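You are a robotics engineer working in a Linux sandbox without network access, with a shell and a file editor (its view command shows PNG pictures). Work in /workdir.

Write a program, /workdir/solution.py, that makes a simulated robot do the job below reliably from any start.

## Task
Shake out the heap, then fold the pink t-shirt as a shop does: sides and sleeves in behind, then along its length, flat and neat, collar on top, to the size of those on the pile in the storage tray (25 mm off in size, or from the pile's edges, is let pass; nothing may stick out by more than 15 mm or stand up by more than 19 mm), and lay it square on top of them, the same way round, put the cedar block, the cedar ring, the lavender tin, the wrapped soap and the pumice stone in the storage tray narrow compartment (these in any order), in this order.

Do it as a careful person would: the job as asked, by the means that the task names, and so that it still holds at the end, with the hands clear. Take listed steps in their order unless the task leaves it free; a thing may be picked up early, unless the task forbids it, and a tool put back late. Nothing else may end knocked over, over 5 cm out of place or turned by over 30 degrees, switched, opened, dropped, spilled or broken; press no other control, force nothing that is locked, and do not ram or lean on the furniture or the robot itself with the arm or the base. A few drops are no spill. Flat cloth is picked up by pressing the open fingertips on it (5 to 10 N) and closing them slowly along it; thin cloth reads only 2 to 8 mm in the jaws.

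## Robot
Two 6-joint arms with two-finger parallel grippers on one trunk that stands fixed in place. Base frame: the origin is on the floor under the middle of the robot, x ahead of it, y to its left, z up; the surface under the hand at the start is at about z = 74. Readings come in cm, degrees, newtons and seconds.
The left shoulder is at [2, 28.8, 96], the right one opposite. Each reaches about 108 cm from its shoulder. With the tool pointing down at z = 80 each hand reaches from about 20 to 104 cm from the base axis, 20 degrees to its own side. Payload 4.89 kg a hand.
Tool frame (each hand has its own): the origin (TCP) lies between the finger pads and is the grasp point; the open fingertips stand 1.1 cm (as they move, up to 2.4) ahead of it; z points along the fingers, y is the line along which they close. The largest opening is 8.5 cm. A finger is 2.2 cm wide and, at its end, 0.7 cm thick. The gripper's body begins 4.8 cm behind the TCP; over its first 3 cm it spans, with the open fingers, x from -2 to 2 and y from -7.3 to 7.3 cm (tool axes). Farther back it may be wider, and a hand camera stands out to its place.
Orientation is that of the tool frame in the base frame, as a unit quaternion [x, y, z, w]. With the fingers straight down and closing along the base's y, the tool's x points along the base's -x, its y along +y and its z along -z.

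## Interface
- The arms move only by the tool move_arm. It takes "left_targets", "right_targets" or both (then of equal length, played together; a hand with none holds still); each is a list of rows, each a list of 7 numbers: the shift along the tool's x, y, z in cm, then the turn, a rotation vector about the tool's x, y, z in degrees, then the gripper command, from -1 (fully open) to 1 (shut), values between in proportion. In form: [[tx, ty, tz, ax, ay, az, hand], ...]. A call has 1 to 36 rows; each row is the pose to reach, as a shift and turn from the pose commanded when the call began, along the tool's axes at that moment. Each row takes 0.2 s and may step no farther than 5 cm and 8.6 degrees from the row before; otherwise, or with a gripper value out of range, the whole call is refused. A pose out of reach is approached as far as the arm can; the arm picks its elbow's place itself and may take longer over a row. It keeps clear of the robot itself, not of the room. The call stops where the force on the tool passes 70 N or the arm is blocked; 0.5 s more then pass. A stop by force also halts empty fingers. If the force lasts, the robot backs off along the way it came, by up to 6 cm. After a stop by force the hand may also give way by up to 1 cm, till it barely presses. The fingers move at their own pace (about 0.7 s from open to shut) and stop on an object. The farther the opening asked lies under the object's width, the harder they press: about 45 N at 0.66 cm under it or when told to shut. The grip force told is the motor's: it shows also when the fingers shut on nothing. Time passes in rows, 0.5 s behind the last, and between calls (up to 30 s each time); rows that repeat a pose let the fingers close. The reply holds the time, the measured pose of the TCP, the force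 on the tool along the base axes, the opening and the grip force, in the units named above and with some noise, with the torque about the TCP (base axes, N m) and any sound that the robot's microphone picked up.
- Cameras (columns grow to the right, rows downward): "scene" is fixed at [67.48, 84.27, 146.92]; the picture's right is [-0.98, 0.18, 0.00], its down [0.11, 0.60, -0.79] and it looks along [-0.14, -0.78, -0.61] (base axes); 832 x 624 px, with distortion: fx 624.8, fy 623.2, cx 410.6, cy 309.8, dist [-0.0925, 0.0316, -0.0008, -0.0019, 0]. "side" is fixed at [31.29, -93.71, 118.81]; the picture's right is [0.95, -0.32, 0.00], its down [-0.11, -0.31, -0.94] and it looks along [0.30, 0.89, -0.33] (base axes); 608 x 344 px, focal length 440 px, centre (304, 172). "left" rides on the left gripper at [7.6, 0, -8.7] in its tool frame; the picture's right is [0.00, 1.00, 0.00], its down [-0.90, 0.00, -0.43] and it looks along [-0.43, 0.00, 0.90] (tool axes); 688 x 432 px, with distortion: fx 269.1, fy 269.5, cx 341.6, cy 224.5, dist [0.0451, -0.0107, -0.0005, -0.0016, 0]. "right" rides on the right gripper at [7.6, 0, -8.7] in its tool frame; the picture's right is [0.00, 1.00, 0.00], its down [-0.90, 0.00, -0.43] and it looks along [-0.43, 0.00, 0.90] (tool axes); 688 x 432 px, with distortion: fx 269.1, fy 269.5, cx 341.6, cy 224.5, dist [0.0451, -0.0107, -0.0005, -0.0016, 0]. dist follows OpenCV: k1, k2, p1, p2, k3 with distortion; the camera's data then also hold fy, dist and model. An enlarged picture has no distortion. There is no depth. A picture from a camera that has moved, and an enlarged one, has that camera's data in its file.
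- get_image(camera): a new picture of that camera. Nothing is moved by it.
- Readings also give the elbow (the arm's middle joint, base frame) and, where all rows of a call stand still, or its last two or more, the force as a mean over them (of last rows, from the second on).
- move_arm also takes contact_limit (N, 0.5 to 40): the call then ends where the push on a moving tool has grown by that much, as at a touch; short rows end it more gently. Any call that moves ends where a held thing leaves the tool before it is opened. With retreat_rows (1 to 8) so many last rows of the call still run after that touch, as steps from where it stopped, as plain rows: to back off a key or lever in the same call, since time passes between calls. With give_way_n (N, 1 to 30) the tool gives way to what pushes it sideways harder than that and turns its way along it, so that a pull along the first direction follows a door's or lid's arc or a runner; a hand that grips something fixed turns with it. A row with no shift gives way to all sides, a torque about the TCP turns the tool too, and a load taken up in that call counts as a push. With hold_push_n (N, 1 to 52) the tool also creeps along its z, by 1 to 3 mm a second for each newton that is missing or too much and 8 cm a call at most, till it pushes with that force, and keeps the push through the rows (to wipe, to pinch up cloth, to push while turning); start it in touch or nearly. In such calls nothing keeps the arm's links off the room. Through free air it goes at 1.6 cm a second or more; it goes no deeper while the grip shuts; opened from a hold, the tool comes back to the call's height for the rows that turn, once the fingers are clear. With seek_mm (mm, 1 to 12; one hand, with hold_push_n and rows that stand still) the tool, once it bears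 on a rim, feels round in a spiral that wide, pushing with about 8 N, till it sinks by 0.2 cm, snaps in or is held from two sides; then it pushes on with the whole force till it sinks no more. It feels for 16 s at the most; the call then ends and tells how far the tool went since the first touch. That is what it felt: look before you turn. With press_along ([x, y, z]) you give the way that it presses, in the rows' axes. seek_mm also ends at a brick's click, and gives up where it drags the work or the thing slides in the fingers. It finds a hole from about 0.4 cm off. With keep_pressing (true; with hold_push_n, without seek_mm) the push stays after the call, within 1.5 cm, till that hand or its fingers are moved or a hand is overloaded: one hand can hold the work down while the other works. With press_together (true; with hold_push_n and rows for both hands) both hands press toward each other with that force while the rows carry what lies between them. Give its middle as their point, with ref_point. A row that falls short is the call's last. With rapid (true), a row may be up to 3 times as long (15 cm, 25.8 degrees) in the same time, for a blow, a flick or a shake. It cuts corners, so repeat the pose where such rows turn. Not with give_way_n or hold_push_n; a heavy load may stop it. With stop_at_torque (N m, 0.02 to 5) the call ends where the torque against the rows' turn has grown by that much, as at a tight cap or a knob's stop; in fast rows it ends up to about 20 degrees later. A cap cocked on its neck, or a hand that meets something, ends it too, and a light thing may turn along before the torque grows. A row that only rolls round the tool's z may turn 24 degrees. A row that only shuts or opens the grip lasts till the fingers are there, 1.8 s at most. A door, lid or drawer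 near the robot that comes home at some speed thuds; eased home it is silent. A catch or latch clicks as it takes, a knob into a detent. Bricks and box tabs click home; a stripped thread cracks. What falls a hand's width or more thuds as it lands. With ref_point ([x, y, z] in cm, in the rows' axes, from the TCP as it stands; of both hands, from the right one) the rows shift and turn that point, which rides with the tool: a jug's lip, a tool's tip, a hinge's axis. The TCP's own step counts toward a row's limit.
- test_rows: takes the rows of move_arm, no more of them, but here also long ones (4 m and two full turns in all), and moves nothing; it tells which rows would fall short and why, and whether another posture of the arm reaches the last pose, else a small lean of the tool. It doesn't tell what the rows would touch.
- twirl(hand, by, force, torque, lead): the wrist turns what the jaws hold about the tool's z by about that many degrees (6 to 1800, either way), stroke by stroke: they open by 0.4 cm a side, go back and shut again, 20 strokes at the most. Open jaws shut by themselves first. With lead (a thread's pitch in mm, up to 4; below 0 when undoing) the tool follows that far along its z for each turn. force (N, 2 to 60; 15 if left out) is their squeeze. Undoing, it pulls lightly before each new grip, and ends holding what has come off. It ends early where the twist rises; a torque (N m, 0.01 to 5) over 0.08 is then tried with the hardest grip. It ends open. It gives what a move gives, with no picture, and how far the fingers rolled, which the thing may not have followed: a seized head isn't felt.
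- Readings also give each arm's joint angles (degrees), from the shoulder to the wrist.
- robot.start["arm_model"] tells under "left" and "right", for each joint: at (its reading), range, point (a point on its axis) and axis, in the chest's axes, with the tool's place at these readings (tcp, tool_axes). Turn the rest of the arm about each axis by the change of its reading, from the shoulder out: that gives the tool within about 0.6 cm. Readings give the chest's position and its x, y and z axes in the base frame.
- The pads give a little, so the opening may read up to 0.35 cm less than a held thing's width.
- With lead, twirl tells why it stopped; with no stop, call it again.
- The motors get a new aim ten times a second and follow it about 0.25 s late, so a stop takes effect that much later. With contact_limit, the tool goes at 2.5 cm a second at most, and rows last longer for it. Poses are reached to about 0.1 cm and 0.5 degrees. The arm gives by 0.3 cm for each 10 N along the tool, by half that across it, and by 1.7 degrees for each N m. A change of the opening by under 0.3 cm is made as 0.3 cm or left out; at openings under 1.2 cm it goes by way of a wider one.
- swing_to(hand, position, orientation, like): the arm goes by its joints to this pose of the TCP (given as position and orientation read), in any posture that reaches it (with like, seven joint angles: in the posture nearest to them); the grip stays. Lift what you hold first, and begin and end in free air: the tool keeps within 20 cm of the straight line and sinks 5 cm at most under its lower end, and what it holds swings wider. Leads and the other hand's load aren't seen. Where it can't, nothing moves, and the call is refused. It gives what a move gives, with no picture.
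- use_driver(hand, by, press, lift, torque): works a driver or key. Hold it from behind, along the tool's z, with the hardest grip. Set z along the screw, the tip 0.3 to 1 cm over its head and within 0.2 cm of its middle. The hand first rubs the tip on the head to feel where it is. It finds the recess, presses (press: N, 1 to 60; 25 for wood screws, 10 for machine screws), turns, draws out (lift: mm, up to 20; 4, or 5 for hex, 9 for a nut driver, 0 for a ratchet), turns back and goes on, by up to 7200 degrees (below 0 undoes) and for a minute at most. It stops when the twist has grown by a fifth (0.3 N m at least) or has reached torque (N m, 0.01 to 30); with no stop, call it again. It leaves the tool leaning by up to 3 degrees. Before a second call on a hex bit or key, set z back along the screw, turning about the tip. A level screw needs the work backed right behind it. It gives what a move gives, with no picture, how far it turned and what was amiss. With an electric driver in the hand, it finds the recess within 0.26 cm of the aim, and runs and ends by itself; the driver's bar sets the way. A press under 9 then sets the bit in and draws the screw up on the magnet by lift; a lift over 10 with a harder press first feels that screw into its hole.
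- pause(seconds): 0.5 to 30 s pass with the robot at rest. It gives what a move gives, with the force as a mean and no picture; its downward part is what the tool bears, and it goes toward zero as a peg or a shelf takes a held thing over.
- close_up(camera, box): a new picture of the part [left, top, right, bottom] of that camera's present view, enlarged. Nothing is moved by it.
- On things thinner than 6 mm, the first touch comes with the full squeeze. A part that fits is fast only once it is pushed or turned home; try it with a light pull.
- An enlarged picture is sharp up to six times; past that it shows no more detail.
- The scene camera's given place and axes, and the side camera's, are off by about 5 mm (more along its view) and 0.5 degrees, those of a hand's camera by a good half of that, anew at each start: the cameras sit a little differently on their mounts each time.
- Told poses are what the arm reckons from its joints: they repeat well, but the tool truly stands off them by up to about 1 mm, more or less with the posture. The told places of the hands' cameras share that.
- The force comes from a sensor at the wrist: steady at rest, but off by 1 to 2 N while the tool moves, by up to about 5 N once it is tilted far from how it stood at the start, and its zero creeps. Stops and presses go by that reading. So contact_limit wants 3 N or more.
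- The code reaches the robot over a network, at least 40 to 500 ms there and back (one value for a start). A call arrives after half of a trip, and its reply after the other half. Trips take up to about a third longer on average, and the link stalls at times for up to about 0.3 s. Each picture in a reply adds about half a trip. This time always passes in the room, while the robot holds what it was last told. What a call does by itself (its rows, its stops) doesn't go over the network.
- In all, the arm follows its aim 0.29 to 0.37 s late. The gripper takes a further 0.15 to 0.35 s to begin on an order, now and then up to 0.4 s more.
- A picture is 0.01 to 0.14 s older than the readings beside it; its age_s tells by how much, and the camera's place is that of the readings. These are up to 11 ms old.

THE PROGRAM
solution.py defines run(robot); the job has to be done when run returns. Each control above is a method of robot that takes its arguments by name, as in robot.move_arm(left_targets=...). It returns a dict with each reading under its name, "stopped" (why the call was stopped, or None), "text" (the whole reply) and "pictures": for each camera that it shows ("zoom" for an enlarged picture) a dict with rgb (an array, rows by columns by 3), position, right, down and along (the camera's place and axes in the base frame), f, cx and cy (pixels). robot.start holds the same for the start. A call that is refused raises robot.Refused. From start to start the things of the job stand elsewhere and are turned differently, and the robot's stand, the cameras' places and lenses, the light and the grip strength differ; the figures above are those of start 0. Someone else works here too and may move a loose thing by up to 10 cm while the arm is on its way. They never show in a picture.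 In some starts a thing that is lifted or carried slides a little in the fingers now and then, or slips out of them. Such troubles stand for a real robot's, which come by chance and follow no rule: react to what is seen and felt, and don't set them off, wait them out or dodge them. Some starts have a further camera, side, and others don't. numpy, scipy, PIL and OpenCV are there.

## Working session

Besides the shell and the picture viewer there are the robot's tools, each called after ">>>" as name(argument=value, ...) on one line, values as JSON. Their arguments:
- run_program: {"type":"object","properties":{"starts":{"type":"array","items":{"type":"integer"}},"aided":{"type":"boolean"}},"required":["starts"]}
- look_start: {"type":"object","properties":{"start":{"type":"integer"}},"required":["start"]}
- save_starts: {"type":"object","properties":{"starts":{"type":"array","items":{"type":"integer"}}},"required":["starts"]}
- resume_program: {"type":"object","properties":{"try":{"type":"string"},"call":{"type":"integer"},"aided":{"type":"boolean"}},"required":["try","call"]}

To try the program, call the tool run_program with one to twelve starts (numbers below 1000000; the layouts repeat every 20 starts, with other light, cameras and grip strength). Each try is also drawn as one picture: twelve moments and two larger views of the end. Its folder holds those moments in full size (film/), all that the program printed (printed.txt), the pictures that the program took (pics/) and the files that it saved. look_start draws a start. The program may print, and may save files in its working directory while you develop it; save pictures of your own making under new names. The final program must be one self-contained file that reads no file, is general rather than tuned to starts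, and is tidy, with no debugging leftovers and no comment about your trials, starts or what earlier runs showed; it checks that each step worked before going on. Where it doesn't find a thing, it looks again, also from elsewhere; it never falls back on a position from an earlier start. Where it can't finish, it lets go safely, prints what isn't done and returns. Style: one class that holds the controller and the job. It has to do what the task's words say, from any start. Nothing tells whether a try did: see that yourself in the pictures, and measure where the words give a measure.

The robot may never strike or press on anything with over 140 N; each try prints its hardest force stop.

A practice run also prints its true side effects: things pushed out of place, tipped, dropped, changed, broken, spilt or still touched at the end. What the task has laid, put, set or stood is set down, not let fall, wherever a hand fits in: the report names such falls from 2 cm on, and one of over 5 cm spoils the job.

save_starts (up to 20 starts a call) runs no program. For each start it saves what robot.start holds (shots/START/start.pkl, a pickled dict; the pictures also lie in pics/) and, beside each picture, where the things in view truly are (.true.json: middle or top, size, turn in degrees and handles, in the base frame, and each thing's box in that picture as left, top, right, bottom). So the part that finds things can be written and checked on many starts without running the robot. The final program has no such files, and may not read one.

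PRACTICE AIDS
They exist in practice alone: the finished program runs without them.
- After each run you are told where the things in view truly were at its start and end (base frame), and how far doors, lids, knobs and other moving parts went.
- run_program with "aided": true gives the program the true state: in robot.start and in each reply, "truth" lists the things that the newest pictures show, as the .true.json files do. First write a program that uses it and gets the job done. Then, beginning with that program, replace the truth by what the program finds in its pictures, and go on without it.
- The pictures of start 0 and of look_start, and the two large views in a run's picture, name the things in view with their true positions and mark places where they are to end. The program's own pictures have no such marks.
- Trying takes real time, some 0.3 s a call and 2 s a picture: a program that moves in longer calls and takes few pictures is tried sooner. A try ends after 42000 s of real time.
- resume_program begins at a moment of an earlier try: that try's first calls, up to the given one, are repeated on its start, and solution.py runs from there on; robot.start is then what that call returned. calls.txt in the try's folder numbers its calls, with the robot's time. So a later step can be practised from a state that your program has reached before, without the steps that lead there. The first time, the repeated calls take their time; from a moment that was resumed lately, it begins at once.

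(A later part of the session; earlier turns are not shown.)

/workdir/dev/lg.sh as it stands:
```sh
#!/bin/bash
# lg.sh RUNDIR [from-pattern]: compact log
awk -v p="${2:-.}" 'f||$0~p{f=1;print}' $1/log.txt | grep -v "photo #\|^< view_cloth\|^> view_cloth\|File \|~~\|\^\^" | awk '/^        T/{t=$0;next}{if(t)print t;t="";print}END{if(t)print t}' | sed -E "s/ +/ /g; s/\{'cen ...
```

```bash
cd /workdir && cat dev/x8.py; cat dev/wrap.py | head -120; for s in 90 82; do echo "=== $s"; dev/lg.sh runs/017_start$s | cut -c1-200; done
```

```text
class Enough(Exception):
    pass


class Job(Dev):
    filming = False
    flips = 0
    looks = 0
    lifted = None

    def check(self, name):
        if not self.mock and name in ("take_lowest", "lay_flat") and time.time() - _T0 > (8000 if name == "take_lowest" else 10000):
            raise Enough(name)

    # ---- mock hooks
    def grab_heap(self, *a):
        hand = super().grab_heap(*a)
        if self.mock:
            self.robot.c.pin[hand] = tuple(v[:1] for v in self.robot.c.pin[hand])
        return hand

    def lay_diagonal(self):
        super().lay_diagonal()
        if self.mock:
            self.mock_flat(1)

    def lay_flat(self, *a, **k):
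        super().lay_flat(*a, **k)
        if self.mock:
            self.mock_flat(1)

    def face_up(self, *a):
        self.flips += 1
        out = super().face_up(*a)
        return self.flips > 1 if self.mock else out

    def judge_pile(self, *a):
        if self.mock:
            self.view_pile()
            self.looks += 1
            return (3.0 if self.looks < 3 else 1.0, 1.0, 1.0)
        return super().judge_pile(*a)

    def spot_thing(self, name, picture, centre, reach):
        if self.mock:
            t = self.robot.T[name]
            return 0.9 * (np.abs(np.array(t["centre"][:2]) - centre[:2]).max() < reach), np.array([*t["centre"][:2], t["yaw"] if t["size"][0] > t["size"][1] + .5 else t["yaw"] + 90 if t["size"][1] > t["size"][0] + .5 else 0.0]), BOARD_TOP
        out = super().spot_thing(name, picture, centre, reach)
        t = self.things.get(name)
        if out[0] > 0.35 or reach < 20:
            print("   spot", name, reach, fmt(out), "true", t and (t["centre"], t.get("yaw")))
        return out

    def carry_thing(self, name, *a):
        if self.mock:
            self.lifted = name
        out = super().carry_thing(name, *a)
        if self.mock:
            self.robot.T[name].update(centre=self.now("right")[:3].tolist(), yaw=self.tray[2] + (0 if self.robot.T[name]["size"][0] >= self.robot.T[name]["size"][1] else 90))
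            self.lifted = None
        return out

    def send(self, tracks, options):
        out = super().send(tracks, options)
        if self.mock and self.lifted and self.opening["right"] < THINGS[self.lifted][1]:
            self.readings = dict(self.readings, right_grip_force=19, right_gripper_width=self.opening["right"] + 0.45)
        return out

    # ---- filming and trials
    def move(self, *legs, **k):
        out = super().move(*legs, **k)
        if self.holding and self.filming:
            self.snap("scene")
        return out

    def lay_on_pile(self, *a):
        self.filming = True
        return super().lay_on_pile(*a)

    def shake_by_shoulders(self, *a):
        self.filming = True
        try:
            super().shake_by_shoulders(*a)
        finally:
            self.filming = False

    def measure_folded(self, guess, length):
        mask, points, _ = self.view_cloth()
        place, size = self.measure_fold(guess, points[mask])
        _, edges = self.long_edges(place, points[mask])
        print("   widths", np.round(edges[1] - edges[-1], 1)[::2])
        if (np.abs(edges[1] - edges[-1] - self.size[1]).max() > 6 or abs(size[0] - length) > 6) and not self.mock:
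            raise RuntimeError("the shirt did not fold to the pile's size")
        return place, size, mask, points

    def view_pile(self):
        if self.mock:
            self.read_pile = lambda pictures: (np.zeros((5, 2)), np.full(5, 78.0))
        out = super().view_pile()
        if not self.mock:
            self.zoom("right", self.pile, (46, 38), PILE_TOP + 2)
            self.snap("scene", "side")
        return out

    def neaten(self, collar, half, level):
        self.filming = False
        print("   level", level)
        try:
            good = super().neaten(collar, half, level)
            if self.mock or time.time() - _T0 < 13500:
                print("   PAT")
                at = lambda z, behind: self.abreast(collar, behind, 9.0, PILE_TOP + z)
                self.travel(**at(20, 28))
                for behind in (28, 31.5) if self.layout % 2 else (29,):
                    self.move({**at(7, behind), "open": dict.fromkeys(SIDE, 6.0)})
                    self.move({**at(0.0, behind), "pace": 0.5}, contact_limit=8, may_stop=True)
                    self.move({"rows": 3}, {**at(7, behind), "pace": 2.0})
                self.judge_pile(level)
        except RuntimeError as e:
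            print("   neaten:", e)
            good = False
        print("   good", good)
        return good or time.time() - _T0 > 8000

    def take_back(self, level):
        if not self.mock and time.time() - _T0 > 9000:
            raise Enough("take_back")
        super().take_back(level)

    def do_shirt(self):
        print(self.near, self.far, self.left_edge, fmt(self.pile), fmt(self.pile_size), fmt(self.tray))
        try:
            super().do_shirt()
        except Enough as e:
            builtins.print("capped", e)
            self.filming = False
            self.let_go()
        self.filming = False


# ======================================================================= development only
import time, json, traceback, builtins
_log = open("log.txt", "w")
_T0 = time.time()


def print(*a):
    builtins.print(*a, file=_log, flush=True)


def fmt(v):
        if "rgb" in v:
            return "pic"
        return "{" + " ".join(f"{k}:{fmt(x)}" for k, x in v.items() if k not in ("rgb", "tones")) [:300] + "}"
    if isinstance(v, (list, tuple)):
        return "(" + " ".join(map(fmt, v)) + ")"
    if isinstance(v, np.ndarray):
        return "[" + " ".join(f"{x:.1f}" for x in v.ravel()) + "]" if v.size < 10 and v.dtype.kind in 'fi' else f"<{v.shape}>"
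    if isinstance(v, (float, np.floating)):
        return f"{v:.3f}" if abs(v) < 1 else f"{v:.1f}"
    return str(v)


STARTS = np.array([[54.5, 13.38, 108.55], [61.09, 15.64, 110.04], [55.78, 5.69, 103.56], [57.25, 19.49, 106.69], [62.82, 15.59, 102.21], [54.45, 13.5, 106.48], [52.14, 20.66, 108.48], [55.82, 4.96, 106.48], [55.04, 10.57, 108.28], [55.0, 11.04, 104.44], [53.74, 16.17, 108.2], [55.04, 10.64, 108.45], [55.9, 4.27, 102.39], [55.35, 8.63, 102.94], [54.61, 12.3, 102.64], [56.49, 21.81, 109.39], [63.46, 25.85, 111.45], [55.75, 5.6, 106.07], [59.71, 21.68, 111.01], [56.08, 0.16, 107.53]])


class Dev(ShirtJob):
    def __init__(self, robot):
        super().__init__(robot)
        self.layout = int(np.linalg.norm(STARTS - robot.start["left_position"], axis=1).argmin())
        self.mock = robot.start.get("mock")
        self.calls = 0
        self.T = None

    def send(self, tracks, options):
        out = super().send(tracks, options)
        self.calls += 1
        L = self.readings
        print(f"   {time.time()-_T0:.0f}s c{L['clock']:.1f} #{self.robot.n if self.mock else self.calls} n{len(next(iter(tracks.values())))} {fmt(options) if options else ''} {(out or '')[:70]}",
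              *[f"| {h[0]} {fmt(self.now(h))} e{np.linalg.norm(self.now(h)[:3]-tracks[h][-1][:3]):.1f} F{fmt(np.array(L[h+'_wrist_force']))} w{L[h+'_gripper_width']} g{L[h+'_grip_force']:.0f}" for h in tracks],
              [l for l in L.get("text", "").split("\n") if "ound" in l] or "")
        self.note(L)
        return out

    def note(self, L):
        for t in L.get("truth") or []:
            if t["name"] == "pink t-shirt" and t != self.T:
                self.T = t
                print("        T", fmt([np.array(p) for p in t["own_corners"] + [t["neck"]]]), {k: v for k, v in t.items() if k not in ("own_corners", "neck", "name", "box", "corners")})

    def photo(self, hand):
        L = self.robot.get_image(camera=hand)
        self.calls += 1
        self.note(L)
        self.things = {t["name"]: t for t in L.get("truth") or []}
        print(f"   photo #{self.calls} {hand}")
        return dict(self.develop(L["pictures"][hand]), shut=hand in self.holding)

    def zoom(self, hand, place, size, z):
        picture = self.photo(hand)
        u, v, _ = self.project(picture, self.to_world(place, self.corners(size)), z)
        box = [int(max(u.min(), 0)), int(max(v.min(), 0)), int(min(u.max(), 687)), int(min(v.max(), 431))]
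        self.robot.close_up(camera=hand, box=box)
        self.calls += 1

    def snap(self, *cams):
        for c in cams:
            if not self.mock:
                try:
                    self.note(self.robot.get_image(camera=c))
                    self.calls += 1
                    if c in SIDE:
                        print(f"   photo #{self.calls} snap")
                except Exception:
                    pass

    def mock_flat(self, s=-1):
        c = self.robot.c
        c.x = np.c_[max(self.near + 5, 26) + 21 + s * -c.uv[:, 0], self.middle + s * (c.uv[:, 1] - 33), 74.3 + 0 * c.uv[:, 0]]
        c.v[:] = 0

    def check(self, name):
        pass


def traced(name):
    inner = getattr(Dev, name)
    static = isinstance(ShirtJob.__dict__.get(name), staticmethod)

    def outer(self, *a, **k):
        if name != "fit_part":
            print(f"> {name}", fmt(a), fmt(k) if k else "")
        self.check(name)
        out = inner(*a, **k) if static else inner(self, *a, **k)
        if out is not None:
            print(f"< {name}", fmt(out), fmt(self.tub) if name == "read_tub" else "")
        if name.startswith("match_"):
            print("   area", a[0].sum() / 16)
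        return out
    setattr(Dev, name, outer)


for _n in """survey find_tray find_pile find_tub read_tub move_tub view_cloth pinch release let_go grab_heap heap_top take_lowest stretch lay_diagonal lay_flat
 free_shoulders match_spread neckband far_line grab_tip shake_by_shoulders pinch_line pinch_tip fold_first_side fold_second_side smooth_cuff fit_part end_of
 measure_folded fold_hem measure_fold lay_on_pile draw_taut smooth_shoulders view_pile judge_pile neaten take_back locate_things carry_thing free_slot""".split():
    if hasattr(Dev, _n):
        traced(_n)


def run(robot):
    job = Job(robot)
    try:
        job.run()
    except Exception as e:
        print(traceback.format_exc())
        builtins.print("EXC", repr(e)[:150])
    builtins.print(f"clock {job.readings['clock']:.0f} real {time.time()-_T0:.0f}")
=== 90
> survey () 
 6s c2.6 #1 n8 | l [54.9 52.0 130.0 -89.8 0.2 0.0] F[-0.4 0.1 -0.1] w8.51 g0 | r [55.0 -41.9 129.9 90.0 -0.1 -0.2] F[0.3 -0.3 0.2] w8.51 g0 
 T ([58.7 4.0 74.3] [48.3 1.4 74.2] [57.4 15.7 75.2] [56.2 -2.7 74.1] [38.4 6.4 74.4]) top_z: 88.4, lies_open: 0.12}
 15s c5.2 #4 n4 | l [54.9 32.0 130.0 -90.3 0.0 0.0] F[0.0 0.6 0.6] w8.51 g0 | r [55.1 -56.1 130.0 89.8 -0.2 0.3] F[-0.1 -0.5 0.7] w8.51 g0 
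> find_pile () 
 23s c7.9 #7 n4 | r [47.3 -37.6 117.6 90.2 0.2 -9.7] F[-0.4 0.1 0.3] w8.51 g0 
> measure_fold ([47.4 -45.2 1.1] <(24054, 2)>) 
< measure_fold ([47.3 -45.2 1.9] [36.1 27.6]) 
< find_pile <(24054, 2)> 
> find_tub () 
 30s c10.8 #9 n7 | l [69.1 36.9 112.2 0.5 -5.2 -0.0] F[-0.4 -0.3 0.2] w8.51 g0 
> read_tub (pic) 
< read_tub False [73.2 33.8 71.7]
 37s c13.0 #11 n3 | l [73.8 33.8 120.2 -0.2 -5.0 0.0] F[-0.8 0.2 -0.2] w8.51 g0 
> read_tub (pic) 
< read_tub False [74.7 41.5 173.1]
 43s c15.3 #13 n4 | l [75.3 41.5 106.2 -0.2 -5.2 0.0] F[0.3 -0.4 -0.1] w8.51 g0 
> read_tub (pic) 
< read_tub True [73.2 34.0 72.1]
> move_tub ([90.9 4.0 180.0]) 
> find_tub () 
 50s c17.5 #15 n3 | l [73.8 34.0 112.1 0.3 -4.6 0.1] F[0.0 0.3 -0.6] w8.51 g0 
> read_tub (pic) 
< read_tub False [64.5 36.9 71.1]
 55s c19.5 #17 n3 | l [65.1 36.9 120.3 -0.2 -5.2 -0.1] F[0.2 0.0 -0.2] w8.51 g0 
> read_tub (pic) 
< read_tub False [75.4 40.8 -14.6]
 62s c21.9 #19 n4 | l [76.0 40.9 106.1 -0.2 -5.3 -0.1] F[0.1 0.2 -0.4] w8.51 g0 
> read_tub (pic) 
< read_tub True [73.1 34.1 72.0]
 69s c24.4 #21 n5 | l [76.8 45.0 84.1 -17.9 0.4 0.2] F[-0.1 0.2 0.4] w4.99 g0 
 77s c27.8 #22 n2 {contact_limit:12} | l [76.6 44.9 78.0 -17.9 -0.2 0.0] F[0.1 0.6 0.6] w4.99 g0 
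 81s c29.7 #23 n1 | l [76.6 44.9 78.0 -17.9 -0.2 0.1] F[0.2 1.3 0.4] w0.29 g24 
 96s c34.7 #24 n20 | l [71.8 34.6 80.4 83.8 0.2 -0.2] F[0.5 0.6 -2.3] w0.29 g24 
 109s c39.5 #25 n19 | l [79.6 4.0 78.1 90.3 0.2 -0.1] F[0.0 -0.1 -1.7] w0.29 g24 
 118s c42.3 #26 n6 | l [79.7 4.1 92.1 90.3 -0.1 0.2] F[-0.2 0.1 -0.2] w4.99 g0 
> find_tub () 
 124s c44.7 #27 n7 | l [74.8 4.6 112.9 -0.1 0.8 -1.9] F[0.1 0.2 0.2] w8.51 g0 
> read_tub (pic) 
< read_tub False [93.4 0.5 12.0]
 131s c46.7 #29 n3 | l [72.0 2.3 122.4 -0.1 9.8 -5.6] F[0.3 0.9 0.8] w8.51 g0 
> read_tub (pic) 
< read_tub False [91.2 -0.3 0.0]
 137s c49.0 #31 n4 | l [75.2 0.2 106.8 0.1 -0.2 -1.8] F[0.7 0.2 0.1] w8.51 g0 
> read_tub (pic) 
< read_tub False [91.0 -2.0 -2.3]
stopped: the clothes tub is not found
> let_go () 
 142s c50.9 #33 n2 | l [75.3 0.2 106.7 0.1 -0.1 -1.8] F[0.0 0.0 0.2] w8.51 g0 | r [47.4 -37.6 117.6 90.2 0.1 -9.7] F[-0.4 0.0 0.2] w8.51 g0 
 149s c53.2 #34 n7 | l [53.4 37.3 116.9 -89.8 0.3 -0.2] F[-0.4 -0.3 -0.2] w8.51 g0 | r [53.5 -1.4 116.8 90.2 0.1 -0.1] F[0.3 -1.5 0.4] w8.51 g0 
 158s c56.1 #37 n5 | r [48.0 -27.0 116.0 90.1 0.2 0.1] F[0.1 0.2 0.3] w8.51 g0 
> move_tub ([73.2 34.0 72.1]) 
> find_tub () 
 164s c58.5 #38 n7 | l [73.7 -0.8 113.3 0.0 4.0 -3.6] F[0.0 0.7 0.4] w8.51 g0 
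> read_tub (pic) 
< read_tub False [91.2 -1.4 -0.0]
 170s c60.5 #40 n3 | l [71.6 0.6 122.5 -0.1 10.8 -6.4] F[0.7 0.4 0.4] w8.51 g0 
> read_tub (pic) 
< read_tub False [94.4 6.4 87.1]
 177s c62.8 #42 n4 | l [76.4 6.6 106.3 0.1 -3.9 -0.2] F[0.0 -0.1 0.2] w8.51 g0 
> read_tub (pic) 
< read_tub False [95.0 2.0 21.2]
stopped: the clothes tub is not found
> let_go () 
 182s c64.7 #44 n2 | l [76.4 6.6 106.3 0.1 -3.9 -0.2] F[-0.1 -0.1 0.2] w8.51 g0 | r [48.0 -27.0 115.9 90.1 0.2 0.0] F[0.3 -0.6 0.1] w8.51 g0 
 189s c67.4 #45 n9 | l [48.0 63.0 116.0 -90.2 0.2 -0.3] F[-0.2 0.3 -0.3] w8.51 g0 | r [48.0 -26.9 116.0 89.8 0.2 0.2] F[-0.2 -0.3 0.2] w8.51 g0 
not done: the t-shirt, the cedar block, the wrapped soap, the pumice stone, the cedar ring, the lavender tin
=== 82
> survey () 
 5s c2.5 #1 n8 | l [55.0 52.0 130.0 -90.0 -0.2 -0.3] F[0.0 0.7 0.1] w8.53 g0 | r [55.0 -42.0 130.0 90.2 -0.1 -0.2] F[0.0 -0.4 -0.1] w8.53 g0 
 T ([63.7 -1.0 74.3] [53.3 -3.6 74.2] [62.4 10.8 75.2] [61.2 -7.7 74.1] [43.4 1.4 74.4]) top_z: 88.4, lies_open: 0.12}
 17s c5.2 #4 n4 | l [55.0 32.0 129.9 -89.9 0.2 0.2] F[0.2 0.7 -0.3] w8.53 g0 | r [55.0 -56.0 129.9 90.0 0.1 0.2] F[0.2 0.2 0.2] w8.53 g0 
> find_pile () 
 26s c8.0 #7 n4 | r [52.7 -43.3 117.7 89.9 -0.0 -9.3] F[0.1 0.0 0.9] w8.53 g0 
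> measure_fold ([52.7 -51.0 3.8] <(24792, 2)>) 
< measure_fold ([53.3 -51.6 1.0] [36.4 28.3]) 
< find_pile <(24792, 2)> 
> find_tub () 
 34s c11.0 #9 n7 | l [76.6 31.9 112.1 -0.1 -5.3 0.2] F[-0.4 0.4 -0.5] w8.53 g0 
> read_tub (pic) 
< read_tub True [84.0 32.1 92.8]
> move_tub ([96.4 -2.0 180.0]) 
> find_tub () 
 41s c13.0 #11 n2 | l [76.6 32.1 112.2 -0.2 -4.8 -0.1] F[0.6 0.3 0.3] w8.53 g0 
> read_tub (pic) 
< read_tub True [84.2 32.1 92.7]
 47s c15.8 #13 n6 | l [83.6 43.5 84.0 2.9 -0.1 -0.0] F[0.4 -0.3 0.4] w5.0 g0 
< truncated lines 349-636 >
...ck:[80.4 -33.1 111.0] wrapped soap:[83.0 -42.4 109.5] pumice stone:[85.6 -51.9 108.0] cedar ring:[90.8 -45.4 0.2] lavender tin:[88.2 -35.8 0.2]} 
> carry_thing (cedar block {wrapped soap:[83.0 -42.4 109.5] pumice stone:[85.6 -51.9 108.0] cedar ring:[90.8 -45.4 0.2] lavender tin:[88.2 -35.8 0.2]} [80.4 -33.1 111.0] 0) 
 11024s c413.3 #153 n4 | r [80.5 -27.4 85.8 90.1 0.3 -9.5] F[0.6 0.3 1.6] w8.53 g0 
 spot cedar block 12 (0.801 [80.2 -32.7 109.5] 74.8) true ([80.0, -32.5, 75.9], -71.0)
> free_slot (cedar block {wrapped soap:[83.0 -42.4 109.5] pumice stone:[85.6 -51.9 108.0] cedar ring:[90.8 -45.4 0.2] lavender tin:[88.2 -35.8 0.2]} 1) 
< free_slot ([38.3 -30.2] 1.9) 
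 11035s c416.1 #155 n6 | r [80.2 -32.8 79.7 19.1 -0.0 0.1] F[-0.1 0.2 0.5] w7.85 g0 
 spot cedar block 8 (0.624 [79.3 -33.0 109.5] 74.0) true ([80.0, -32.5, 75.9], -71.0)
 11049s c419.6 #157 n10 {contact_limit:8} | r [80.2 -32.7 74.7 19.7 -0.1 0.1] F[0.7 -0.7 0.6] w7.85 g0 
 11060s c422.2 #158 n3 | r [80.2 -32.7 74.8 19.7 -0.1 0.1] F[0.8 -0.9 0.7] w5.98 g21 
 11114s c428.6 #159 n27 | r [38.3 -30.2 78.5 90.0 0.0 0.0] F[0.5 0.2 0.2] w5.98 g22 
 T ([35.9 -15.5 74.3] [27.5 -31.8 72.4] [55.5 -57.8 78.5] [48.6 -38.7 80.1] [71.1 -49.4 78.6]) top_z: 84.2, lies_open: 0.38}
 11213s c432.0 #160 n15 {contact_limit:5} stopped in row 13 (right hand): the force on the tool changed by as mu | r [38.4 -30.2 75.1 90.3 0.1 -0.2] e0.8 F[-0.2 0.1 2.1] w5.98 g21 
 T ([36.5 -16.8 74.2] [27.5 -32.0 72.0] [55.5 -57.8 78.5] [48.6 -38.5 80.0] [71.1 -49.4 78.6]) top_z: 84.0, lies_open: 0.38}
 11270s c434.8 #161 n6 | r [38.3 -30.3 81.5 90.3 0.2 -0.2] F[0.2 0.1 0.0] w6.73 g0 
 T ([36.4 -16.8 74.2] [27.5 -32.0 72.0] [55.5 -57.8 78.5] [48.6 -38.5 80.0] [71.1 -49.4 78.6]) top_z: 84.0, lies_open: 0.38}
< carry_thing [38.3 -30.2 0.2] 
> locate_things ({cedar block:[38.3 -30.2 0.2]}) 
 11274s c436.7 #162 n5 | r [53.4 -24.6 99.7 90.1 -0.4 -9.3] F[0.1 0.0 0.8] w8.53 g0 
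 spot cedar block 23 (0.632 [38.9 -30.3 0.0] 74.5) true ([38.3, -30.0, 76.5], 0.0)
 spot wrapped soap 23 (0.525 [62.5 -9.1 0.0] 74.0) true ([82.6, -42.2, 75.9], -71.0)
 spot cedar ring 23 (0.417 [37.1 -30.4 0.2] 74.5) true ([90.5, -45.2, 75.7], -79.0)
 11289s c441.4 #164 n6 | r [85.8 -37.5 99.8 90.1 0.1 -9.5] F[0.5 0.1 1.2] w8.53 g0 
 spot cedar block 23 (0.460 [91.2 -45.4 165.0] 74.8) true ([38.3, -30.0, 76.5], 0.0)
 spot wrapped soap 23 (0.953 [83.0 -42.4 109.5] 74.8) true ([82.6, -42.2, 75.9], -71.0)
 spot pumice stone 23 (0.818 [85.6 -51.8 109.5] 74.8) true ([85.2, -51.8, 76.2], -71.0)
 spot cedar ring 23 (0.863 [90.8 -45.4 0.2] 74.8) true ([90.5, -45.2, 75.7], -79.0)
 spot lavender tin 23 (0.919 [88.3 -35.8 0.2] 74.8) true ([87.9, -35.6, 76.0], -79.0)
< locate_things {cedar block:[38.3 -30.2 0.2] wrapped soap:[83.0 -42.4 109.5] pumice stone:[85.6 -51.8 109.5] cedar ring:[90.8 -45.4 0.2] lavender tin:[88.3 -35.8 0.2]} 
> carry_thing (wrapped soap {cedar block:[38.3 -30.2 0.2] pumice stone:[85.6 -51.8 109.5] cedar ring:[90.8 -45.4 0.2] lavender tin:[88.3 -35.8 0.2]} [83.0 -42.4 109.5] 0) 
 11305s c445.5 #166 n3 | r [83.1 -36.8 85.7 90.0 0.1 -9.5] F[0.4 0.6 1.3] w8.53 g0 
 spot wrapped soap 12 (0.797 [82.9 -42.3 109.5] 74.0) true ([82.6, -42.2, 75.9], -71.0)
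> free_slot (wrapped soap {cedar block:[38.3 -30.2 0.2] pumice stone:[85.6 -51.8 109.5] cedar ring:[90.8 -45.4 0.2] lavender tin:[88.3 -35.8 0.2]} 1) 
< free_slot ([46.3 -30.2] 1.9) 
 11314s c448.3 #168 n6 | r [82.9 -42.3 78.9 19.3 0.1 -0.1] F[0.0 0.4 0.5] w8.13 g0 
 spot wrapped soap 8 (0.801 [82.3 -42.5 109.5] 74.8) true ([82.6, -42.2, 75.9], -71.0)
 11325s c451.9 #170 n10 {contact_limit:8} | r [82.8 -42.3 73.9 19.5 0.1 -0.1] F[0.8 -0.2 0.8] w8.13 g0 
 11341s c454.7 #171 n3 | r [82.8 -42.3 74.2 19.5 0.1 0.0] F[-0.8 0.4 4.6] w6.19 g26 
 11361s c459.1 #172 n25 stopped in row 17 (right hand): the held thing left the tool; the comm | r [70.6 -30.2 78.3 89.9 0.2 0.1] e24.3 F[0.3 0.0 0.9] w5.51 g0 
 11367s c461.8 #173 n9 | r [46.3 -30.1 78.5 89.9 0.2 0.1] F[1.0 0.0 0.3] w5.85 g0 
putting the wrapped soap away: it has slipped out of the fingers
 11373s c464.6 #174 n7 | r [46.3 -30.2 86.5 89.9 0.2 0.1] F[0.7 0.0 0.4] w6.94 g0 
> locate_things ({cedar block:[38.3 -30.2 0.2]}) 
 11377s c466.2 #175 n3 | r [53.4 -24.5 99.7 90.2 -0.4 -9.5] F[0.2 0.3 0.9] w8.53 g0 
 spot cedar block 23 (0.723 [38.8 -30.3 0.0] 74.5) true ([38.3, -30.0, 76.5], 0.0)
 spot wrapped soap 23 (0.522 [62.5 -9.1 0.0] 74.0) true ([77.7, -30.3, 75.9], -3.0)
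 spot cedar ring 23 (0.456 [37.1 -30.4 0.2] 74.5) true ([90.7, -45.7, 75.7], -79.0)
 11392s c470.9 #177 n6 | r [85.9 -37.4 99.8 90.0 0.0 -9.6] F[0.6 0.3 1.0] w8.53 g0 
 spot cedar block 23 (0.469 [91.4 -45.9 160.5] 74.8) true ([38.3, -30.0, 76.5], 0.0)
 spot wrapped soap 23 (0.904 [78.1 -30.6 -1.5] 74.0) true ([77.7, -30.3, 75.9], -3.0)
 spot pumice stone 23 (0.807 [85.9 -52.3 109.5] 74.8) true ([85.5, -52.3, 76.2], -71.0)
 spot cedar ring 23 (0.855 [91.0 -45.8 0.2] 74.8) true ([90.7, -45.7, 75.7], -79.0)
 spot lavender tin 23 (0.915 [88.5 -36.3 0.2] 74.8) true ([88.1, -36.0, 76.0], -79.0)
< locate_things {cedar block:[38.8 -30.3 0.0] wrapped soap:[78.1 -30.6 -1.5] pumice stone:[85.9 -52.3 109.5] cedar ring:[91.0 -45.8 0.2] lavender tin:[88.5 -36.3 0.2]} 
> carry_thing (pumice stone {cedar block:[38.8 -30.3 0.0] wrapped soap:[78.1 -30.6 -1.5] cedar ring:[91.0 -45.8 0.2] lavender tin:[88.5 -36.3 0.2]} [85.9 -52.3 109.5] 0) 
 11407s c475.3 #179 n4 | r [85.9 -46.6 85.7 90.0 0.1 -9.5] F[0.4 0.4 0.7] w8.53 g0 
 spot pumice stone 12 (0.848 [85.8 -52.4 108.0] 74.0) true ([85.5, -52.3, 76.2], -71.0)
> free_slot (pumice stone {cedar block:[38.8 -30.3 0.0] wrapped soap:[78.1 -30.6 -1.5] cedar ring:[91.0 -45.8 0.2] lavender tin:[88.5 -36.3 0.2]} 1) 
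< free_slot ([46.8 -30.2] 2.0) 
 11418s c478.1 #181 n6 | r [85.9 -52.4 79.0 18.1 0.1 0.0] F[0.2 0.5 0.8] w7.85 g0 
 spot pumice stone 8 (0.705 [85.4 -52.5 109.5] 74.0) true ([85.5, -52.3, 76.2], -71.0)
 11429s c481.8 #183 n11 {contact_limit:8} | r [85.8 -52.4 73.9 18.2 0.0 -0.1] F[0.4 -0.1 0.6] w7.85 g0 
 11441s c484.5 #184 n3 | r [85.8 -52.4 74.2 18.2 0.1 0.0] F[1.8 -0.5 5.6] w5.98 g21 
 11460s c490.5 #185 n25 | r [46.8 -30.1 78.4 90.0 -0.2 0.3] F[0.6 0.1 0.1] w5.98 g21 
 11533s c494.2 #186 n14 {contact_limit:5} | r [46.8 -30.2 74.4 90.0 0.0 -0.3] F[0.4 0.4 0.4] w5.98 g21 
 11578s c497.7 #187 n6 | r [46.8 -30.1 81.5 90.4 0.0 -0.2] F[0.8 0.1 0.0] w6.73 g0 
< carry_thing [46.8 -30.2 0.2] 
> locate_things ({cedar block:[38.3 -30.2 0.2] pumice stone:[46.8 -30.2 0.2]}) 
 11583s c499.4 #188 n4 | r [53.3 -24.6 99.7 90.0 0.2 -9.5] F[0.2 0.8 0.5] w8.53 g0 
 spot cedar block 23 (0.468 [38.9 -30.3 0.0] 74.5) true ([38.3, -30.0, 76.5], 0.0)
 spot wrapped soap 23 (0.547 [34.0 -18.0 0.0] 74.0) true ([77.9, -30.8, 75.9], -2.0)
 spot pumice stone 23 (0.769 [47.3 -30.6 -3.0] 74.5) true ([46.8, -30.4, 76.0], -1.0)
 11595s c503.5 #190 n6 | r [85.8 -37.5 99.5 89.9 -0.2 -9.4] F[0.3 0.1 1.0] w8.53 g0 
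 spot cedar block 23 (0.465 [91.3 -46.3 159.0] 74.0) true ([38.3, -30.0, 76.5], 0.0)
 spot wrapped soap 23 (0.808 [78.3 -31.2 -1.5] 74.0) true ([77.9, -30.8, 75.9], -2.0)
 spot cedar ring 23 (0.860 [91.3 -46.4 0.2] 74.8) true ([90.9, -46.2, 75.7], -79.0)
 spot lavender tin 23 (0.916 [88.8 -36.9 0.2] 74.8) true ([88.3, -36.6, 76.0], -78.0)
< locate_things {cedar block:[38.3 -30.2 0.2] pumice stone:[47.3 -30.6 -3.0] wrapped soap:[78.3 -31.2 -1.5] cedar ring:[91.3 -46.4 0.2] lavender tin:[88.8 -36.9 0.2]} 
> carry_thing (cedar ring {cedar block:[38.3 -30.2 0.2] pumice stone:[47.3 -30.6 -3.0] wrapped soap:[78.3 -31.2 -1.5] lavender tin:[88.8 -36.9 0.2]} [91.3 -46.4 0.2] 0) 
 11606s c507.5 #192 n3 | r [91.3 -40.7 85.7 89.9 -0.2 -9.4] F[0.3 0.4 1.1] w8.53 g0 
 spot cedar ring 12 (0.925 [91.3 -46.4 0.2] 74.8) true ([90.9, -46.2, 75.7], -79.0)
> free_slot (cedar ring {cedar block:[38.3 -30.2 0.2] pumice stone:[47.3 -30.6 -3.0] wrapped soap:[78.3 -31.2 -1.5] lavender tin:[88.8 -36.9 0.2]} 1) 
< free_slot ([54.6 -30.2] 2.0) 
 11612s c509.6 #194 n3 | r [91.3 -46.4 80.1 89.9 0.0 0.0] F[0.3 0.3 0.3] w6.12 g0 
 spot cedar ring 8 (0.697 [91.2 -46.6 0.2] 74.0) true ([90.9, -46.2, 75.7], -79.0)
 11620s c513.2 #196 n11 {contact_limit:8} | r [91.4 -46.4 75.1 89.9 -0.0 -0.2] F[0.5 0.0 0.7] w6.12 g0 
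 11627s c516.0 #197 n3 | r [91.4 -46.4 75.1 89.9 -0.0 -0.2] F[0.5 -0.1 0.6] w4.35 g26 
 11639s c520.6 #198 n18 | r [54.4 -30.4 78.8 90.4 0.1 -0.1] F[0.6 0.0 0.6] w4.35 g26 
 11652s c524.7 #199 n15 {contact_limit:5} stopped in row 15 (right hand): the force on the tool changed by as mu | r [54.6 -30.1 74.8 90.5 0.1 -0.1] F[0.5 0.0 1.0] w4.35 g26 
 11658s c527.3 #200 n6 | r [54.6 -30.3 81.9 89.9 -0.2 0.2] F[0.5 0.2 0.1] w5.03 g0 
< carry_thing [54.6 -30.2 0.2] 
> locate_things ({cedar block:[38.3 -30.2 0.2] pumice stone:[46.8 -30.2 0.2] cedar ring:[54.6 -30.2 0.2]}) 
 11662s c529.1 #201 n4 | r [53.2 -24.6 99.7 89.9 -0.0 -9.4] F[0.7 0.4 0.9] w8.47 g0 
 spot cedar block 23 (0.381 [54.5 -30.4 13.5] 74.5) true ([38.3, -30.0, 76.5], 0.0)
 spot wrapped soap 23 (0.681 [33.9 -17.9 0.0] 74.0) true ([77.9, -30.8, 75.9], -2.0)
 spot pumice stone 23 (0.764 [47.3 -30.7 -4.5] 74.5) true ([46.8, -30.4, 76.0], -1.0)
 spot cedar ring 23 (0.564 [54.9 -30.3 0.2] 74.5) true ([54.6, -30.0, 75.4], -79.0)
 11673s c533.6 #203 n6 | r [85.9 -37.3 99.7 89.8 -0.2 -9.4] F[0.7 1.1 1.1] w8.47 g0 
 spot wrapped soap 23 (0.909 [78.3 -31.2 -1.5] 74.0) true ([77.9, -30.8, 75.9], -2.0)
 spot lavender tin 23 (0.917 [88.8 -36.8 0.2] 74.8) true ([88.3, -36.6, 76.0], -78.0)
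< locate_things {cedar block:[38.3 -30.2 0.2] pumice stone:[47.3 -30.7 -4.5] cedar ring:[54.6 -30.2 0.2] wrapped soap:[78.3 -31.2 -1.5] lavender tin:[88.8 -36.8 0.2]} 
> carry_thing (lavender tin {cedar block:[38.3 -30.2 0.2] pumice stone:[47.3 -30.7 -4.5] cedar ring:[54.6 -30.2 0.2] wrapped soap:[78.3 -31.2 -1.5]} [88.8 -36.8 0.2] 0) 
 11683s c537.7 #205 n3 | r [88.8 -31.2 85.7 90.4 0.2 -9.6] F[0.5 0.7 0.9] w8.47 g0 
 spot lavender tin 12 (0.875 [88.8 -36.8 0.2] 74.0) true ([88.3, -36.6, 76.0], -78.0)
> free_slot (lavender tin {cedar block:[38.3 -30.2 0.2] pumice stone:[47.3 -30.7 -4.5] cedar ring:[54.6 -30.2 0.2] wrapped soap:[78.3 -31.2 -1.5]} 1) 
< free_slot ([61.0 -30.2] 1.9) 
 11688s c539.7 #207 n3 | r [88.7 -36.8 79.2 89.9 0.1 -0.1] F[0.7 0.4 0.8] w6.6 g0 
 spot lavender tin 8 (0.552 [88.6 -37.0 0.2] 74.0) true ([88.3, -36.6, 76.0], -78.0)
 11696s c543.4 #209 n11 {contact_limit:8} | r [88.8 -36.8 74.2 89.9 0.1 -0.1] F[0.4 0.3 0.8] w6.6 g0 
 11702s c545.8 #210 n3 | r [88.8 -36.8 74.4 89.9 0.0 0.0] F[-0.8 0.1 4.2] w4.69 g21 
 11713s c549.5 #211 n14 | r [61.0 -30.1 78.6 89.9 0.1 -0.1] F[0.4 0.5 0.4] w4.69 g21 
 11723s c553.3 #212 n14 {contact_limit:5} | r [61.0 -30.1 74.6 90.4 0.0 -0.2] F[0.5 0.5 0.3] w4.69 g21 
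 11729s c555.9 #213 n6 | r [61.0 -30.2 81.8 90.4 0.0 -0.2] F[0.2 -0.1 0.4] w5.58 g0 
< carry_thing [61.0 -30.2 0.2] 
> locate_things ({cedar block:[38.3 -30.2 0.2] pumice stone:[46.8 -30.2 0.2] cedar ring:[54.6 -30.2 0.2] lavender tin:[61.0 -30.2 0.2]}) 
 11732s c557.7 #214 n4 | r [53.4 -24.7 99.8 90.0 0.2 -9.0] F[0.4 0.6 0.6] w8.53 g0 
 spot wrapped soap 23 (0.663 [32.8 -18.9 90.0] 74.0) true ([78.4, -30.7, 75.9], -2.0)
 spot pumice stone 23 (0.637 [47.3 -30.7 175.5] 74.5) true ([46.8, -30.4, 76.0], -1.0)
 11743s c562.1 #216 n6 | r [85.8 -37.6 99.5 89.9 -0.5 -9.6] F[0.2 0.5 1.0] w8.47 g0 
 spot wrapped soap 23 (0.756 [78.8 -31.0 -3.0] 74.0) true ([78.4, -30.7, 75.9], -2.0)
< locate_things {cedar block:[38.3 -30.2 0.2] pumice stone:[46.8 -30.2 0.2] cedar ring:[54.6 -30.2 0.2] lavender tin:[61.0 -30.2 0.2] wrapped soap:[78.8 -31.0 -3.0]} 
> carry_thing (wrapped soap {cedar block:[38.3 -30.2 0.2] pumice stone:[46.8 -30.2 0.2] cedar ring:[54.6 -30.2 0.2] lavender tin:[61.0 -30.2 0.2]} [78.8 -31.0 -3.0] 1) 
 11753s c566.0 #218 n4 | r [78.9 -25.3 85.8 89.8 0.1 -9.6] F[0.2 -0.2 1.7] w8.47 g0 
 spot wrapped soap 12 (0.804 [78.7 -30.9 -1.5] 74.0) true ([78.4, -30.7, 75.9], -2.0)
> free_slot (wrapped soap {cedar block:[38.3 -30.2 0.2] pumice stone:[46.8 -30.2 0.2] cedar ring:[54.6 -30.2 0.2] lavender tin:[61.0 -30.2 0.2]} 1) 
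< free_slot ([68.3 -30.1] 1.8) 
 11759s c569.1 #220 n8 | r [78.7 -30.9 79.3 -1.3 0.0 0.2] F[0.6 0.1 0.5] w5.85 g0 
 spot wrapped soap 8 (0.900 [78.1 -31.0 -1.5] 74.0) true ([78.4, -30.7, 75.9], -2.0)
 11767s c572.7 #222 n10 {contact_limit:8} | r [78.7 -30.9 74.3 -1.7 0.0 0.2] F[0.2 -0.4 0.8] w5.85 g0 
 11772s c574.7 #223 n3 | r [78.8 -31.0 74.5 -1.7 0.1 -0.3] F[0.7 -0.6 6.7] w4.01 g25 
 11780s c577.5 #224 n9 | r [68.2 -30.2 78.6 0.2 -0.0 0.2] F[0.1 0.2 0.2] w4.01 g25 
 11790s c581.3 #225 n14 {contact_limit:5} | r [68.3 -30.1 74.8 0.2 -0.0 0.2] F[0.1 -0.1 0.3] w4.01 g25 
 11811s c583.6 #226 n6 | r [68.3 -30.1 81.9 0.2 -0.2 -0.3] F[0.5 0.2 0.0] w4.73 g0 
 T ([36.4 -16.8 74.2] [27.5 -32.0 72.0] [55.5 -57.9 78.5] [48.6 -38.5 80.0] [71.1 -49.5 78.6]) top_z: 84.0, lies_open: 0.38}
< carry_thing [68.3 -30.1 0.2] 
> locate_things ({cedar block:[38.3 -30.2 0.2] pumice stone:[46.8 -30.2 0.2] cedar ring:[54.6 -30.2 0.2] lavender tin:[61.0 -30.2 0.2] wrapped soap:[68.3 -30.1 0.2]}) 
 11816s c586.0 #227 n7 | r [53.3 -24.5 99.7 90.0 0.2 -9.2] F[0.4 0.3 1.3] w8.53 g0 
 spot cedar block 23 (0.504 [38.9 -30.3 0.0] 74.5) true ([38.3, -30.1, 76.5], 0.0)
 spot wrapped soap 23 (0.521 [44.2 -9.1 0.0] 74.0) true ([68.0, -30.2, 75.6], 0.0)
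 spot pumice stone 23 (0.741 [47.3 -30.7 -4.5] 74.5) true ([46.8, -30.5, 76.0], -1.0)
 spot cedar ring 23 (0.677 [54.9 -30.3 0.2] 74.5) true ([54.6, -30.0, 75.4], -79.0)
 spot lavender tin 23 (0.560 [61.4 -30.3 0.2] 74.5) true ([61.1, -30.0, 75.7], -78.0)
 11827s c590.6 #229 n6 | r [85.9 -37.6 99.6 89.9 -0.3 -9.8] F[-0.2 0.4 1.3] w8.53 g0 
 spot wrapped soap 23 (0.622 [76.6 -22.0 0.0] 74.0) true ([68.0, -30.2, 75.6], 0.0)
< locate_things {cedar block:[38.3 -30.2 0.2] pumice stone:[47.3 -30.7 -4.5] cedar ring:[54.6 -30.2 0.2] lavender tin:[61.0 -30.2 0.2] wrapped soap:[68.3 -30.1 0.2]} 
 11839s c595.2 #231 n7 | r [48.0 -33.0 116.0 90.0 0.3 0.0] F[0.3 0.2 0.6] w8.53 g0 
> move_tub ([84.0 32.1 92.8]) 
> find_tub () 
 11845s c598.1 #232 n9 | l [73.7 -1.1 113.5 0.0 4.2 -3.9] F[-0.1 0.3 0.4] w8.53 g0 
> read_tub (pic) 
< read_tub True [96.9 -2.4 -0.0]
 11854s c601.3 #234 n8 | l [85.5 -2.3 83.9 89.8 -0.0 -8.9] F[-0.1 0.5 -0.4] w5.03 g0 
 11861s c604.8 #235 n2 {contact_limit:12} | l [85.5 -2.3 78.1 90.2 -0.2 -4.6] F[-0.4 0.1 0.1] w5.03 g0 
 11866s c606.9 #236 n1 | l [85.5 -2.3 78.1 90.2 -0.1 -4.8] F[-1.0 0.1 0.3] w0.27 g39 
 11880s c611.7 #237 n19 | l [77.9 32.9 80.7 84.4 0.1 0.4] F[-0.7 0.1 -2.4] w0.27 g39 
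 11896s c616.4 #238 n19 | l [83.6 43.4 78.2 2.5 -1.0 -0.3] F[0.7 0.8 2.0] w0.27 g40 
 11907s c619.8 #239 n6 | l [83.4 43.4 92.0 2.6 0.0 -0.2] F[-0.4 0.2 -0.5] w5.0 g0 
> find_tub () 
 11910s c621.8 #240 n5 | l [76.5 32.0 112.1 -0.3 -4.9 -0.1] F[-1.0 0.5 -0.4] w8.53 g0 
> read_tub (pic) 
< read_tub True [84.4 32.1 92.6]
 11918s c624.8 #242 n7 | l [47.9 56.8 116.2 -89.7 0.2 0.1] F[-0.6 0.5 -0.3] w8.53 g0 | r [48.0 -33.0 116.0 90.0 -0.3 0.3] F[0.7 0.0 0.5] w8.53 g0 
the job is done
```

```bash
cd /workdir && cat > dev/ev.sh <<'EOF'
#!/bin/bash
# ev.sh RUNDIR: only the traced events, up to the small things
awk '/^ +[0-9]+s c/{split($2,a,"c");c=a[2];n=$3;next} /photo #/{next} /^        T/{next} /locate_things/{exit} {print "c" c, n, $0}' $1/log.txt | grep -v "view_cloth\|> pinch \|> release\|> measure_fold\|> end_of\|> neckband\|> match_spread\|> far_line\|> free_sh\|> stretch\|find_tub\|read_tub\|> view_pile\|< view_pile\|> judge\|> heap_top\|find_pile\|< take_lowest\|< grab" | sed -E "s/ +/ /g" | cut -c1-150
EOF
chmod +x dev/ev.sh; for s in 80 82; do echo "=== $s"; dev/ev.sh runs/017_start$s; done
```

```text
=== 80
c > survey () 
c8.2 #7 < measure_fold ([47.3 -45.0 -1.8] [35.6 27.2]) 
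c11.2 #9 > move_tub ([90.9 4.4 180.0]) 
c71.1 #34 23.5 103.0 55.0 [47.3 -45.0 -1.8] [35.6 27.2] [47.9 -40.6 -2.7]
c75.0 #36 < fit_part ([43.4 -48.2 90.0] 2.5) 
c75.0 #36 < fit_part ([44.6 -48.7 88.5] 0.442) 
c75.0 #36 < match_spread (None None) 
c75.0 #36 area 439.0
c75.0 #36 < fit_part ([103.1 17.1 166.3] 1.7) 
c75.0 #36 < fit_part ([104.7 6.4 167.7] 1.7) 
c75.0 #36 > grab_heap ([48.0 7.4]) 
c81.0 #41 < heap_top ([50.0 7.9] 87.5) 
c85.5 #43 > take_lowest (right) {bunched:True}
c95.1 #45 > pinch_tip (left [38.5 6.6] [-0.9 0.3]) 
c105.1 #49 > take_lowest (left) 
c115.5 #52 > pinch_tip (right [39.8 5.3] [-0.4 -0.9]) 
c129.3 #56 > take_lowest (right) 
c140.5 #59 > pinch_tip (left [35.2 7.3] [-0.9 0.4]) 
c153.5 #63 > lay_diagonal () 
c161.0 #65 < stretch 74.9 
c173.3 #68 < fit_part ([79.6 -14.0 102.1] 2.3) 
c173.3 #68 < fit_part ([84.1 -12.9 102.7] 0.461) 
c173.3 #68 < match_spread (None None) 
c173.3 #68 area 2056.75
c173.3 #68 < fit_part ([89.4 -7.4 136.6] 0.395) 
c173.3 #68 < fit_part ([86.9 -9.7 131.9] 0.146) 
c173.3 #68 < free_shoulders {left:[57.5 47.3] right:[33.0 25.6]} 
c173.3 #68 > shake_by_shoulders ({left:[57.5 47.3] right:[33.0 25.6]}) 
c219.4 #85 > lay_flat () {left_yaw:0.000}
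c227.6 #88 < stretch 60.5 
c241.0 #91 < fit_part ([47.5 -12.8 95.7] 0.839) 
c241.0 #91 < fit_part ([44.6 -12.6 94.5] 0.264) 
c241.0 #91 < match_spread ([47.5 -12.8 95.7] [44.6 -12.6 94.5]) 
c241.0 #91 area 2771.625
c241.0 #91 < neckband (0.079 -0.000 0.400) 
c241.0 #91 < neckband (0.081 -0.400 -1.2) 
c241.0 #91 < far_line ([61.5 -8.7] [54.0 50.8]) 
c241.0 #91 > fold_first_side ([61.5 -8.7] [54.0 50.8]) 
c241.0 #91 > pinch_line ([61.5 -8.7] [54.0 50.8]) 
c270.6 #100 > fold_second_side ([44.5 18.4 90.0] <(350, 381)> <(350, 381, 2)>) 
c270.6 #100 < fit_part ([39.5 -13.2 85.2] 0.207) 
c292.2 #107 > smooth_cuff ([36.9 34.8] [45.3 23.6]) 
c299.2 #109 < measure_fold ([43.0 18.0 94.8] [69.1 27.2]) 
c299.2 #109 widths [27.7 28.2 28.2 28.4 28.2 27.9 27.7 27.4 26.8 26.4 25.4 24.9 24.6 24.1
c299.2 #109 23.8]
c299.2 #109 > fold_hem ([43.0 18.0 94.8] [69.1 27.2] <(350, 381)> <(350, 381, 2)>) 
c299.2 #109 < end_of ([45.5 -16.4 94.8] 11.0) 
c299.2 #109 < end_of ([39.9 51.0 94.8] 8.7) 
c299.2 #109 < fit_part ([40.7 -15.8 88.1] 0.273) 
c319.9 #115 < fit_part ([42.4 -32.7 90.3] 0.302) 
c328.9 #119 < measure_fold ([41.5 17.4 95.9] [37.8 29.5]) 
c328.9 #119 widths [29.5 29. 29.1 29. 29.1 29.9 27.8]
c332.1 #122 < measure_fold ([47.3 -44.9 -1.7] [35.6 27.2]) 
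c339.1 #127 > lay_on_pile ([41.5 17.4 95.9] [37.8 29.5] <(350, 381)> <(350, 381, 2)>) 
c339.1 #127 < end_of ([39.1 35.7 95.9] 11.4) 
c377.9 #147 folding the shirt: the fingers did not catch the cloth
c377.9 #147 > let_go () 
c390.6 #150 > let_go () 
=== 82
c > survey () 
c8.0 #7 < measure_fold ([53.3 -51.6 1.0] [36.4 28.3]) 
c11.0 #9 > move_tub ([96.4 -2.0 180.0]) 
c36.3 #19 29.0 108.5 49.5 [53.3 -51.6 1.0] [36.4 28.3] [53.2 -47.2 0.6]
c39.4 #21 < fit_part ([77.4 -52.8 111.7] 2.5) 
c39.4 #21 < fit_part ([77.9 -52.5 112.5] 0.561) 
c39.4 #21 < match_spread (None None) 
c39.4 #21 area 417.875
c39.4 #21 < fit_part ([91.5 -39.2 109.4] 2.0) 
c39.4 #21 < fit_part ([73.8 -53.3 99.8] 1.5) 
c39.4 #21 > grab_heap ([54.2 -0.3]) 
c44.6 #26 < heap_top ([53.2 -2.5] 87.5) 
c52.5 #28 > take_lowest (right) {bunched:True}
c62.1 #30 > pinch_tip (left [40.5 -3.7] [-0.9 0.4]) 
c73.0 #34 > take_lowest (left) 
c84.1 #37 > pinch_tip (right [45.8 -0.7] [-0.1 -1.0]) 
c99.3 #41 > take_lowest (right) 
c111.4 #44 > pinch_tip (left [56.8 10.3] [-0.1 1.0]) 
c120.7 #48 > lay_diagonal () 
c129.1 #50 < stretch 74.9 
c141.5 #53 < fit_part ([81.2 -18.6 100.7] 2.3) 
c141.5 #53 < fit_part ([82.8 -18.5 96.1] 0.384) 
c141.5 #53 < match_spread (None None) 
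c141.5 #53 area 2082.9375
c141.5 #53 < fit_part ([96.1 -12.2 132.5] 0.303) 
c141.5 #53 < fit_part ([94.8 -13.3 129.2] 0.160) 
c141.5 #53 < free_shoulders {left:[68.2 45.0] right:[42.8 24.3]} 
c141.5 #53 > shake_by_shoulders ({left:[68.2 45.0] right:[42.8 24.3]}) 
c187.0 #70 > lay_flat () {left_yaw:0.000}
c194.8 #73 < stretch 59.7 
c208.6 #76 < fit_part ([52.7 -20.5 96.5] 0.421) 
c208.6 #76 < fit_part ([55.5 -19.9 100.0] 0.207) 
c208.6 #76 < match_spread ([52.7 -20.5 96.5] [55.5 -19.9 100.0]) 
c208.6 #76 area 2882.8125
c208.6 #76 < neckband (0.011 -0.000 -0.000) 
c208.6 #76 < neckband (0.008 -0.400 -0.800) 
c208.6 #76 < far_line ([72.8 -15.5] [64.8 42.0]) 
c208.6 #76 > pinch_line ([72.8 -15.5] [64.8 42.0]) 
c224.7 #81 > lay_flat () 
c232.3 #83 < stretch 60.4 
c245.6 #86 < fit_part ([50.4 -19.7 87.6] 0.333) 
c245.6 #86 < fit_part ([49.6 -19.6 88.3] 0.199) 
c245.6 #86 < match_spread ([50.4 -19.7 87.6] [49.6 -19.6 88.3]) 
c245.6 #86 area 3067.5
c245.6 #86 < neckband (0.059 0.400 0.800) 
c245.6 #86 < neckband (0.060 0.400 -0.800) 
c245.6 #86 < far_line ([65.5 -17.2] [66.2 42.8]) 
c245.6 #86 > fold_first_side ([65.5 -17.2] [66.2 42.8]) 
c245.6 #86 > pinch_line ([65.5 -17.2] [66.2 42.8]) 
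c275.6 #95 > fold_second_side ([50.0 12.0 90.0] <(350, 388)> <(350, 388, 2)>) 
c275.6 #95 < fit_part ([41.4 -19.1 80.6] 0.132) 
c302.1 #102 > smooth_cuff ([44.6 25.1] [54.1 14.8]) 
c309.1 #104 < measure_fold ([49.6 11.3 94.9] [69.7 29.2]) 
c309.1 #104 widths [29.1 29.4 29.4 29.7 29.7 29.6 29.6 29.4 28.4 27.9 27.1 26.7 26.4 25.4
c309.1 #104 25.7]
c309.1 #104 > fold_hem ([49.6 11.3 94.9] [69.7 29.2] <(350, 388)> <(350, 388, 2)>) 
c309.1 #104 < end_of ([52.1 -23.2 94.9] 11.6) 
c309.1 #104 < end_of ([47.0 44.4 94.9] 9.6) 
c309.1 #104 < fit_part ([42.7 -22.6 84.5] 0.130) 
c330.1 #110 < fit_part ([44.3 -27.6 87.6] 0.308) 
c339.2 #114 < measure_fold ([47.2 22.6 94.3] [38.4 30.5]) 
c339.2 #114 widths [31.1 30.4 30.6 30.4 30.6 30.6 29.6 26.9]
c342.4 #117 < measure_fold ([53.1 -51.8 1.8] [36.3 27.7]) 
c349.3 #122 > lay_on_pile ([47.2 22.6 94.3] [38.4 30.5] <(350, 388)> <(350, 388, 2)>) 
c349.3 #122 < end_of ([46.4 40.0 94.3] 10.4) 
c387.4 #136 < lay_on_pile ([73.5 -51.1 181.8] 10.7) 
c387.4 #136 level 78.0
c387.4 #136 > neaten ([73.5 -51.1 181.8] 10.7 78.0) 
c394.3 #140 neaten: the shirt has not come to lie on the pile
c394.3 #140 good False
```

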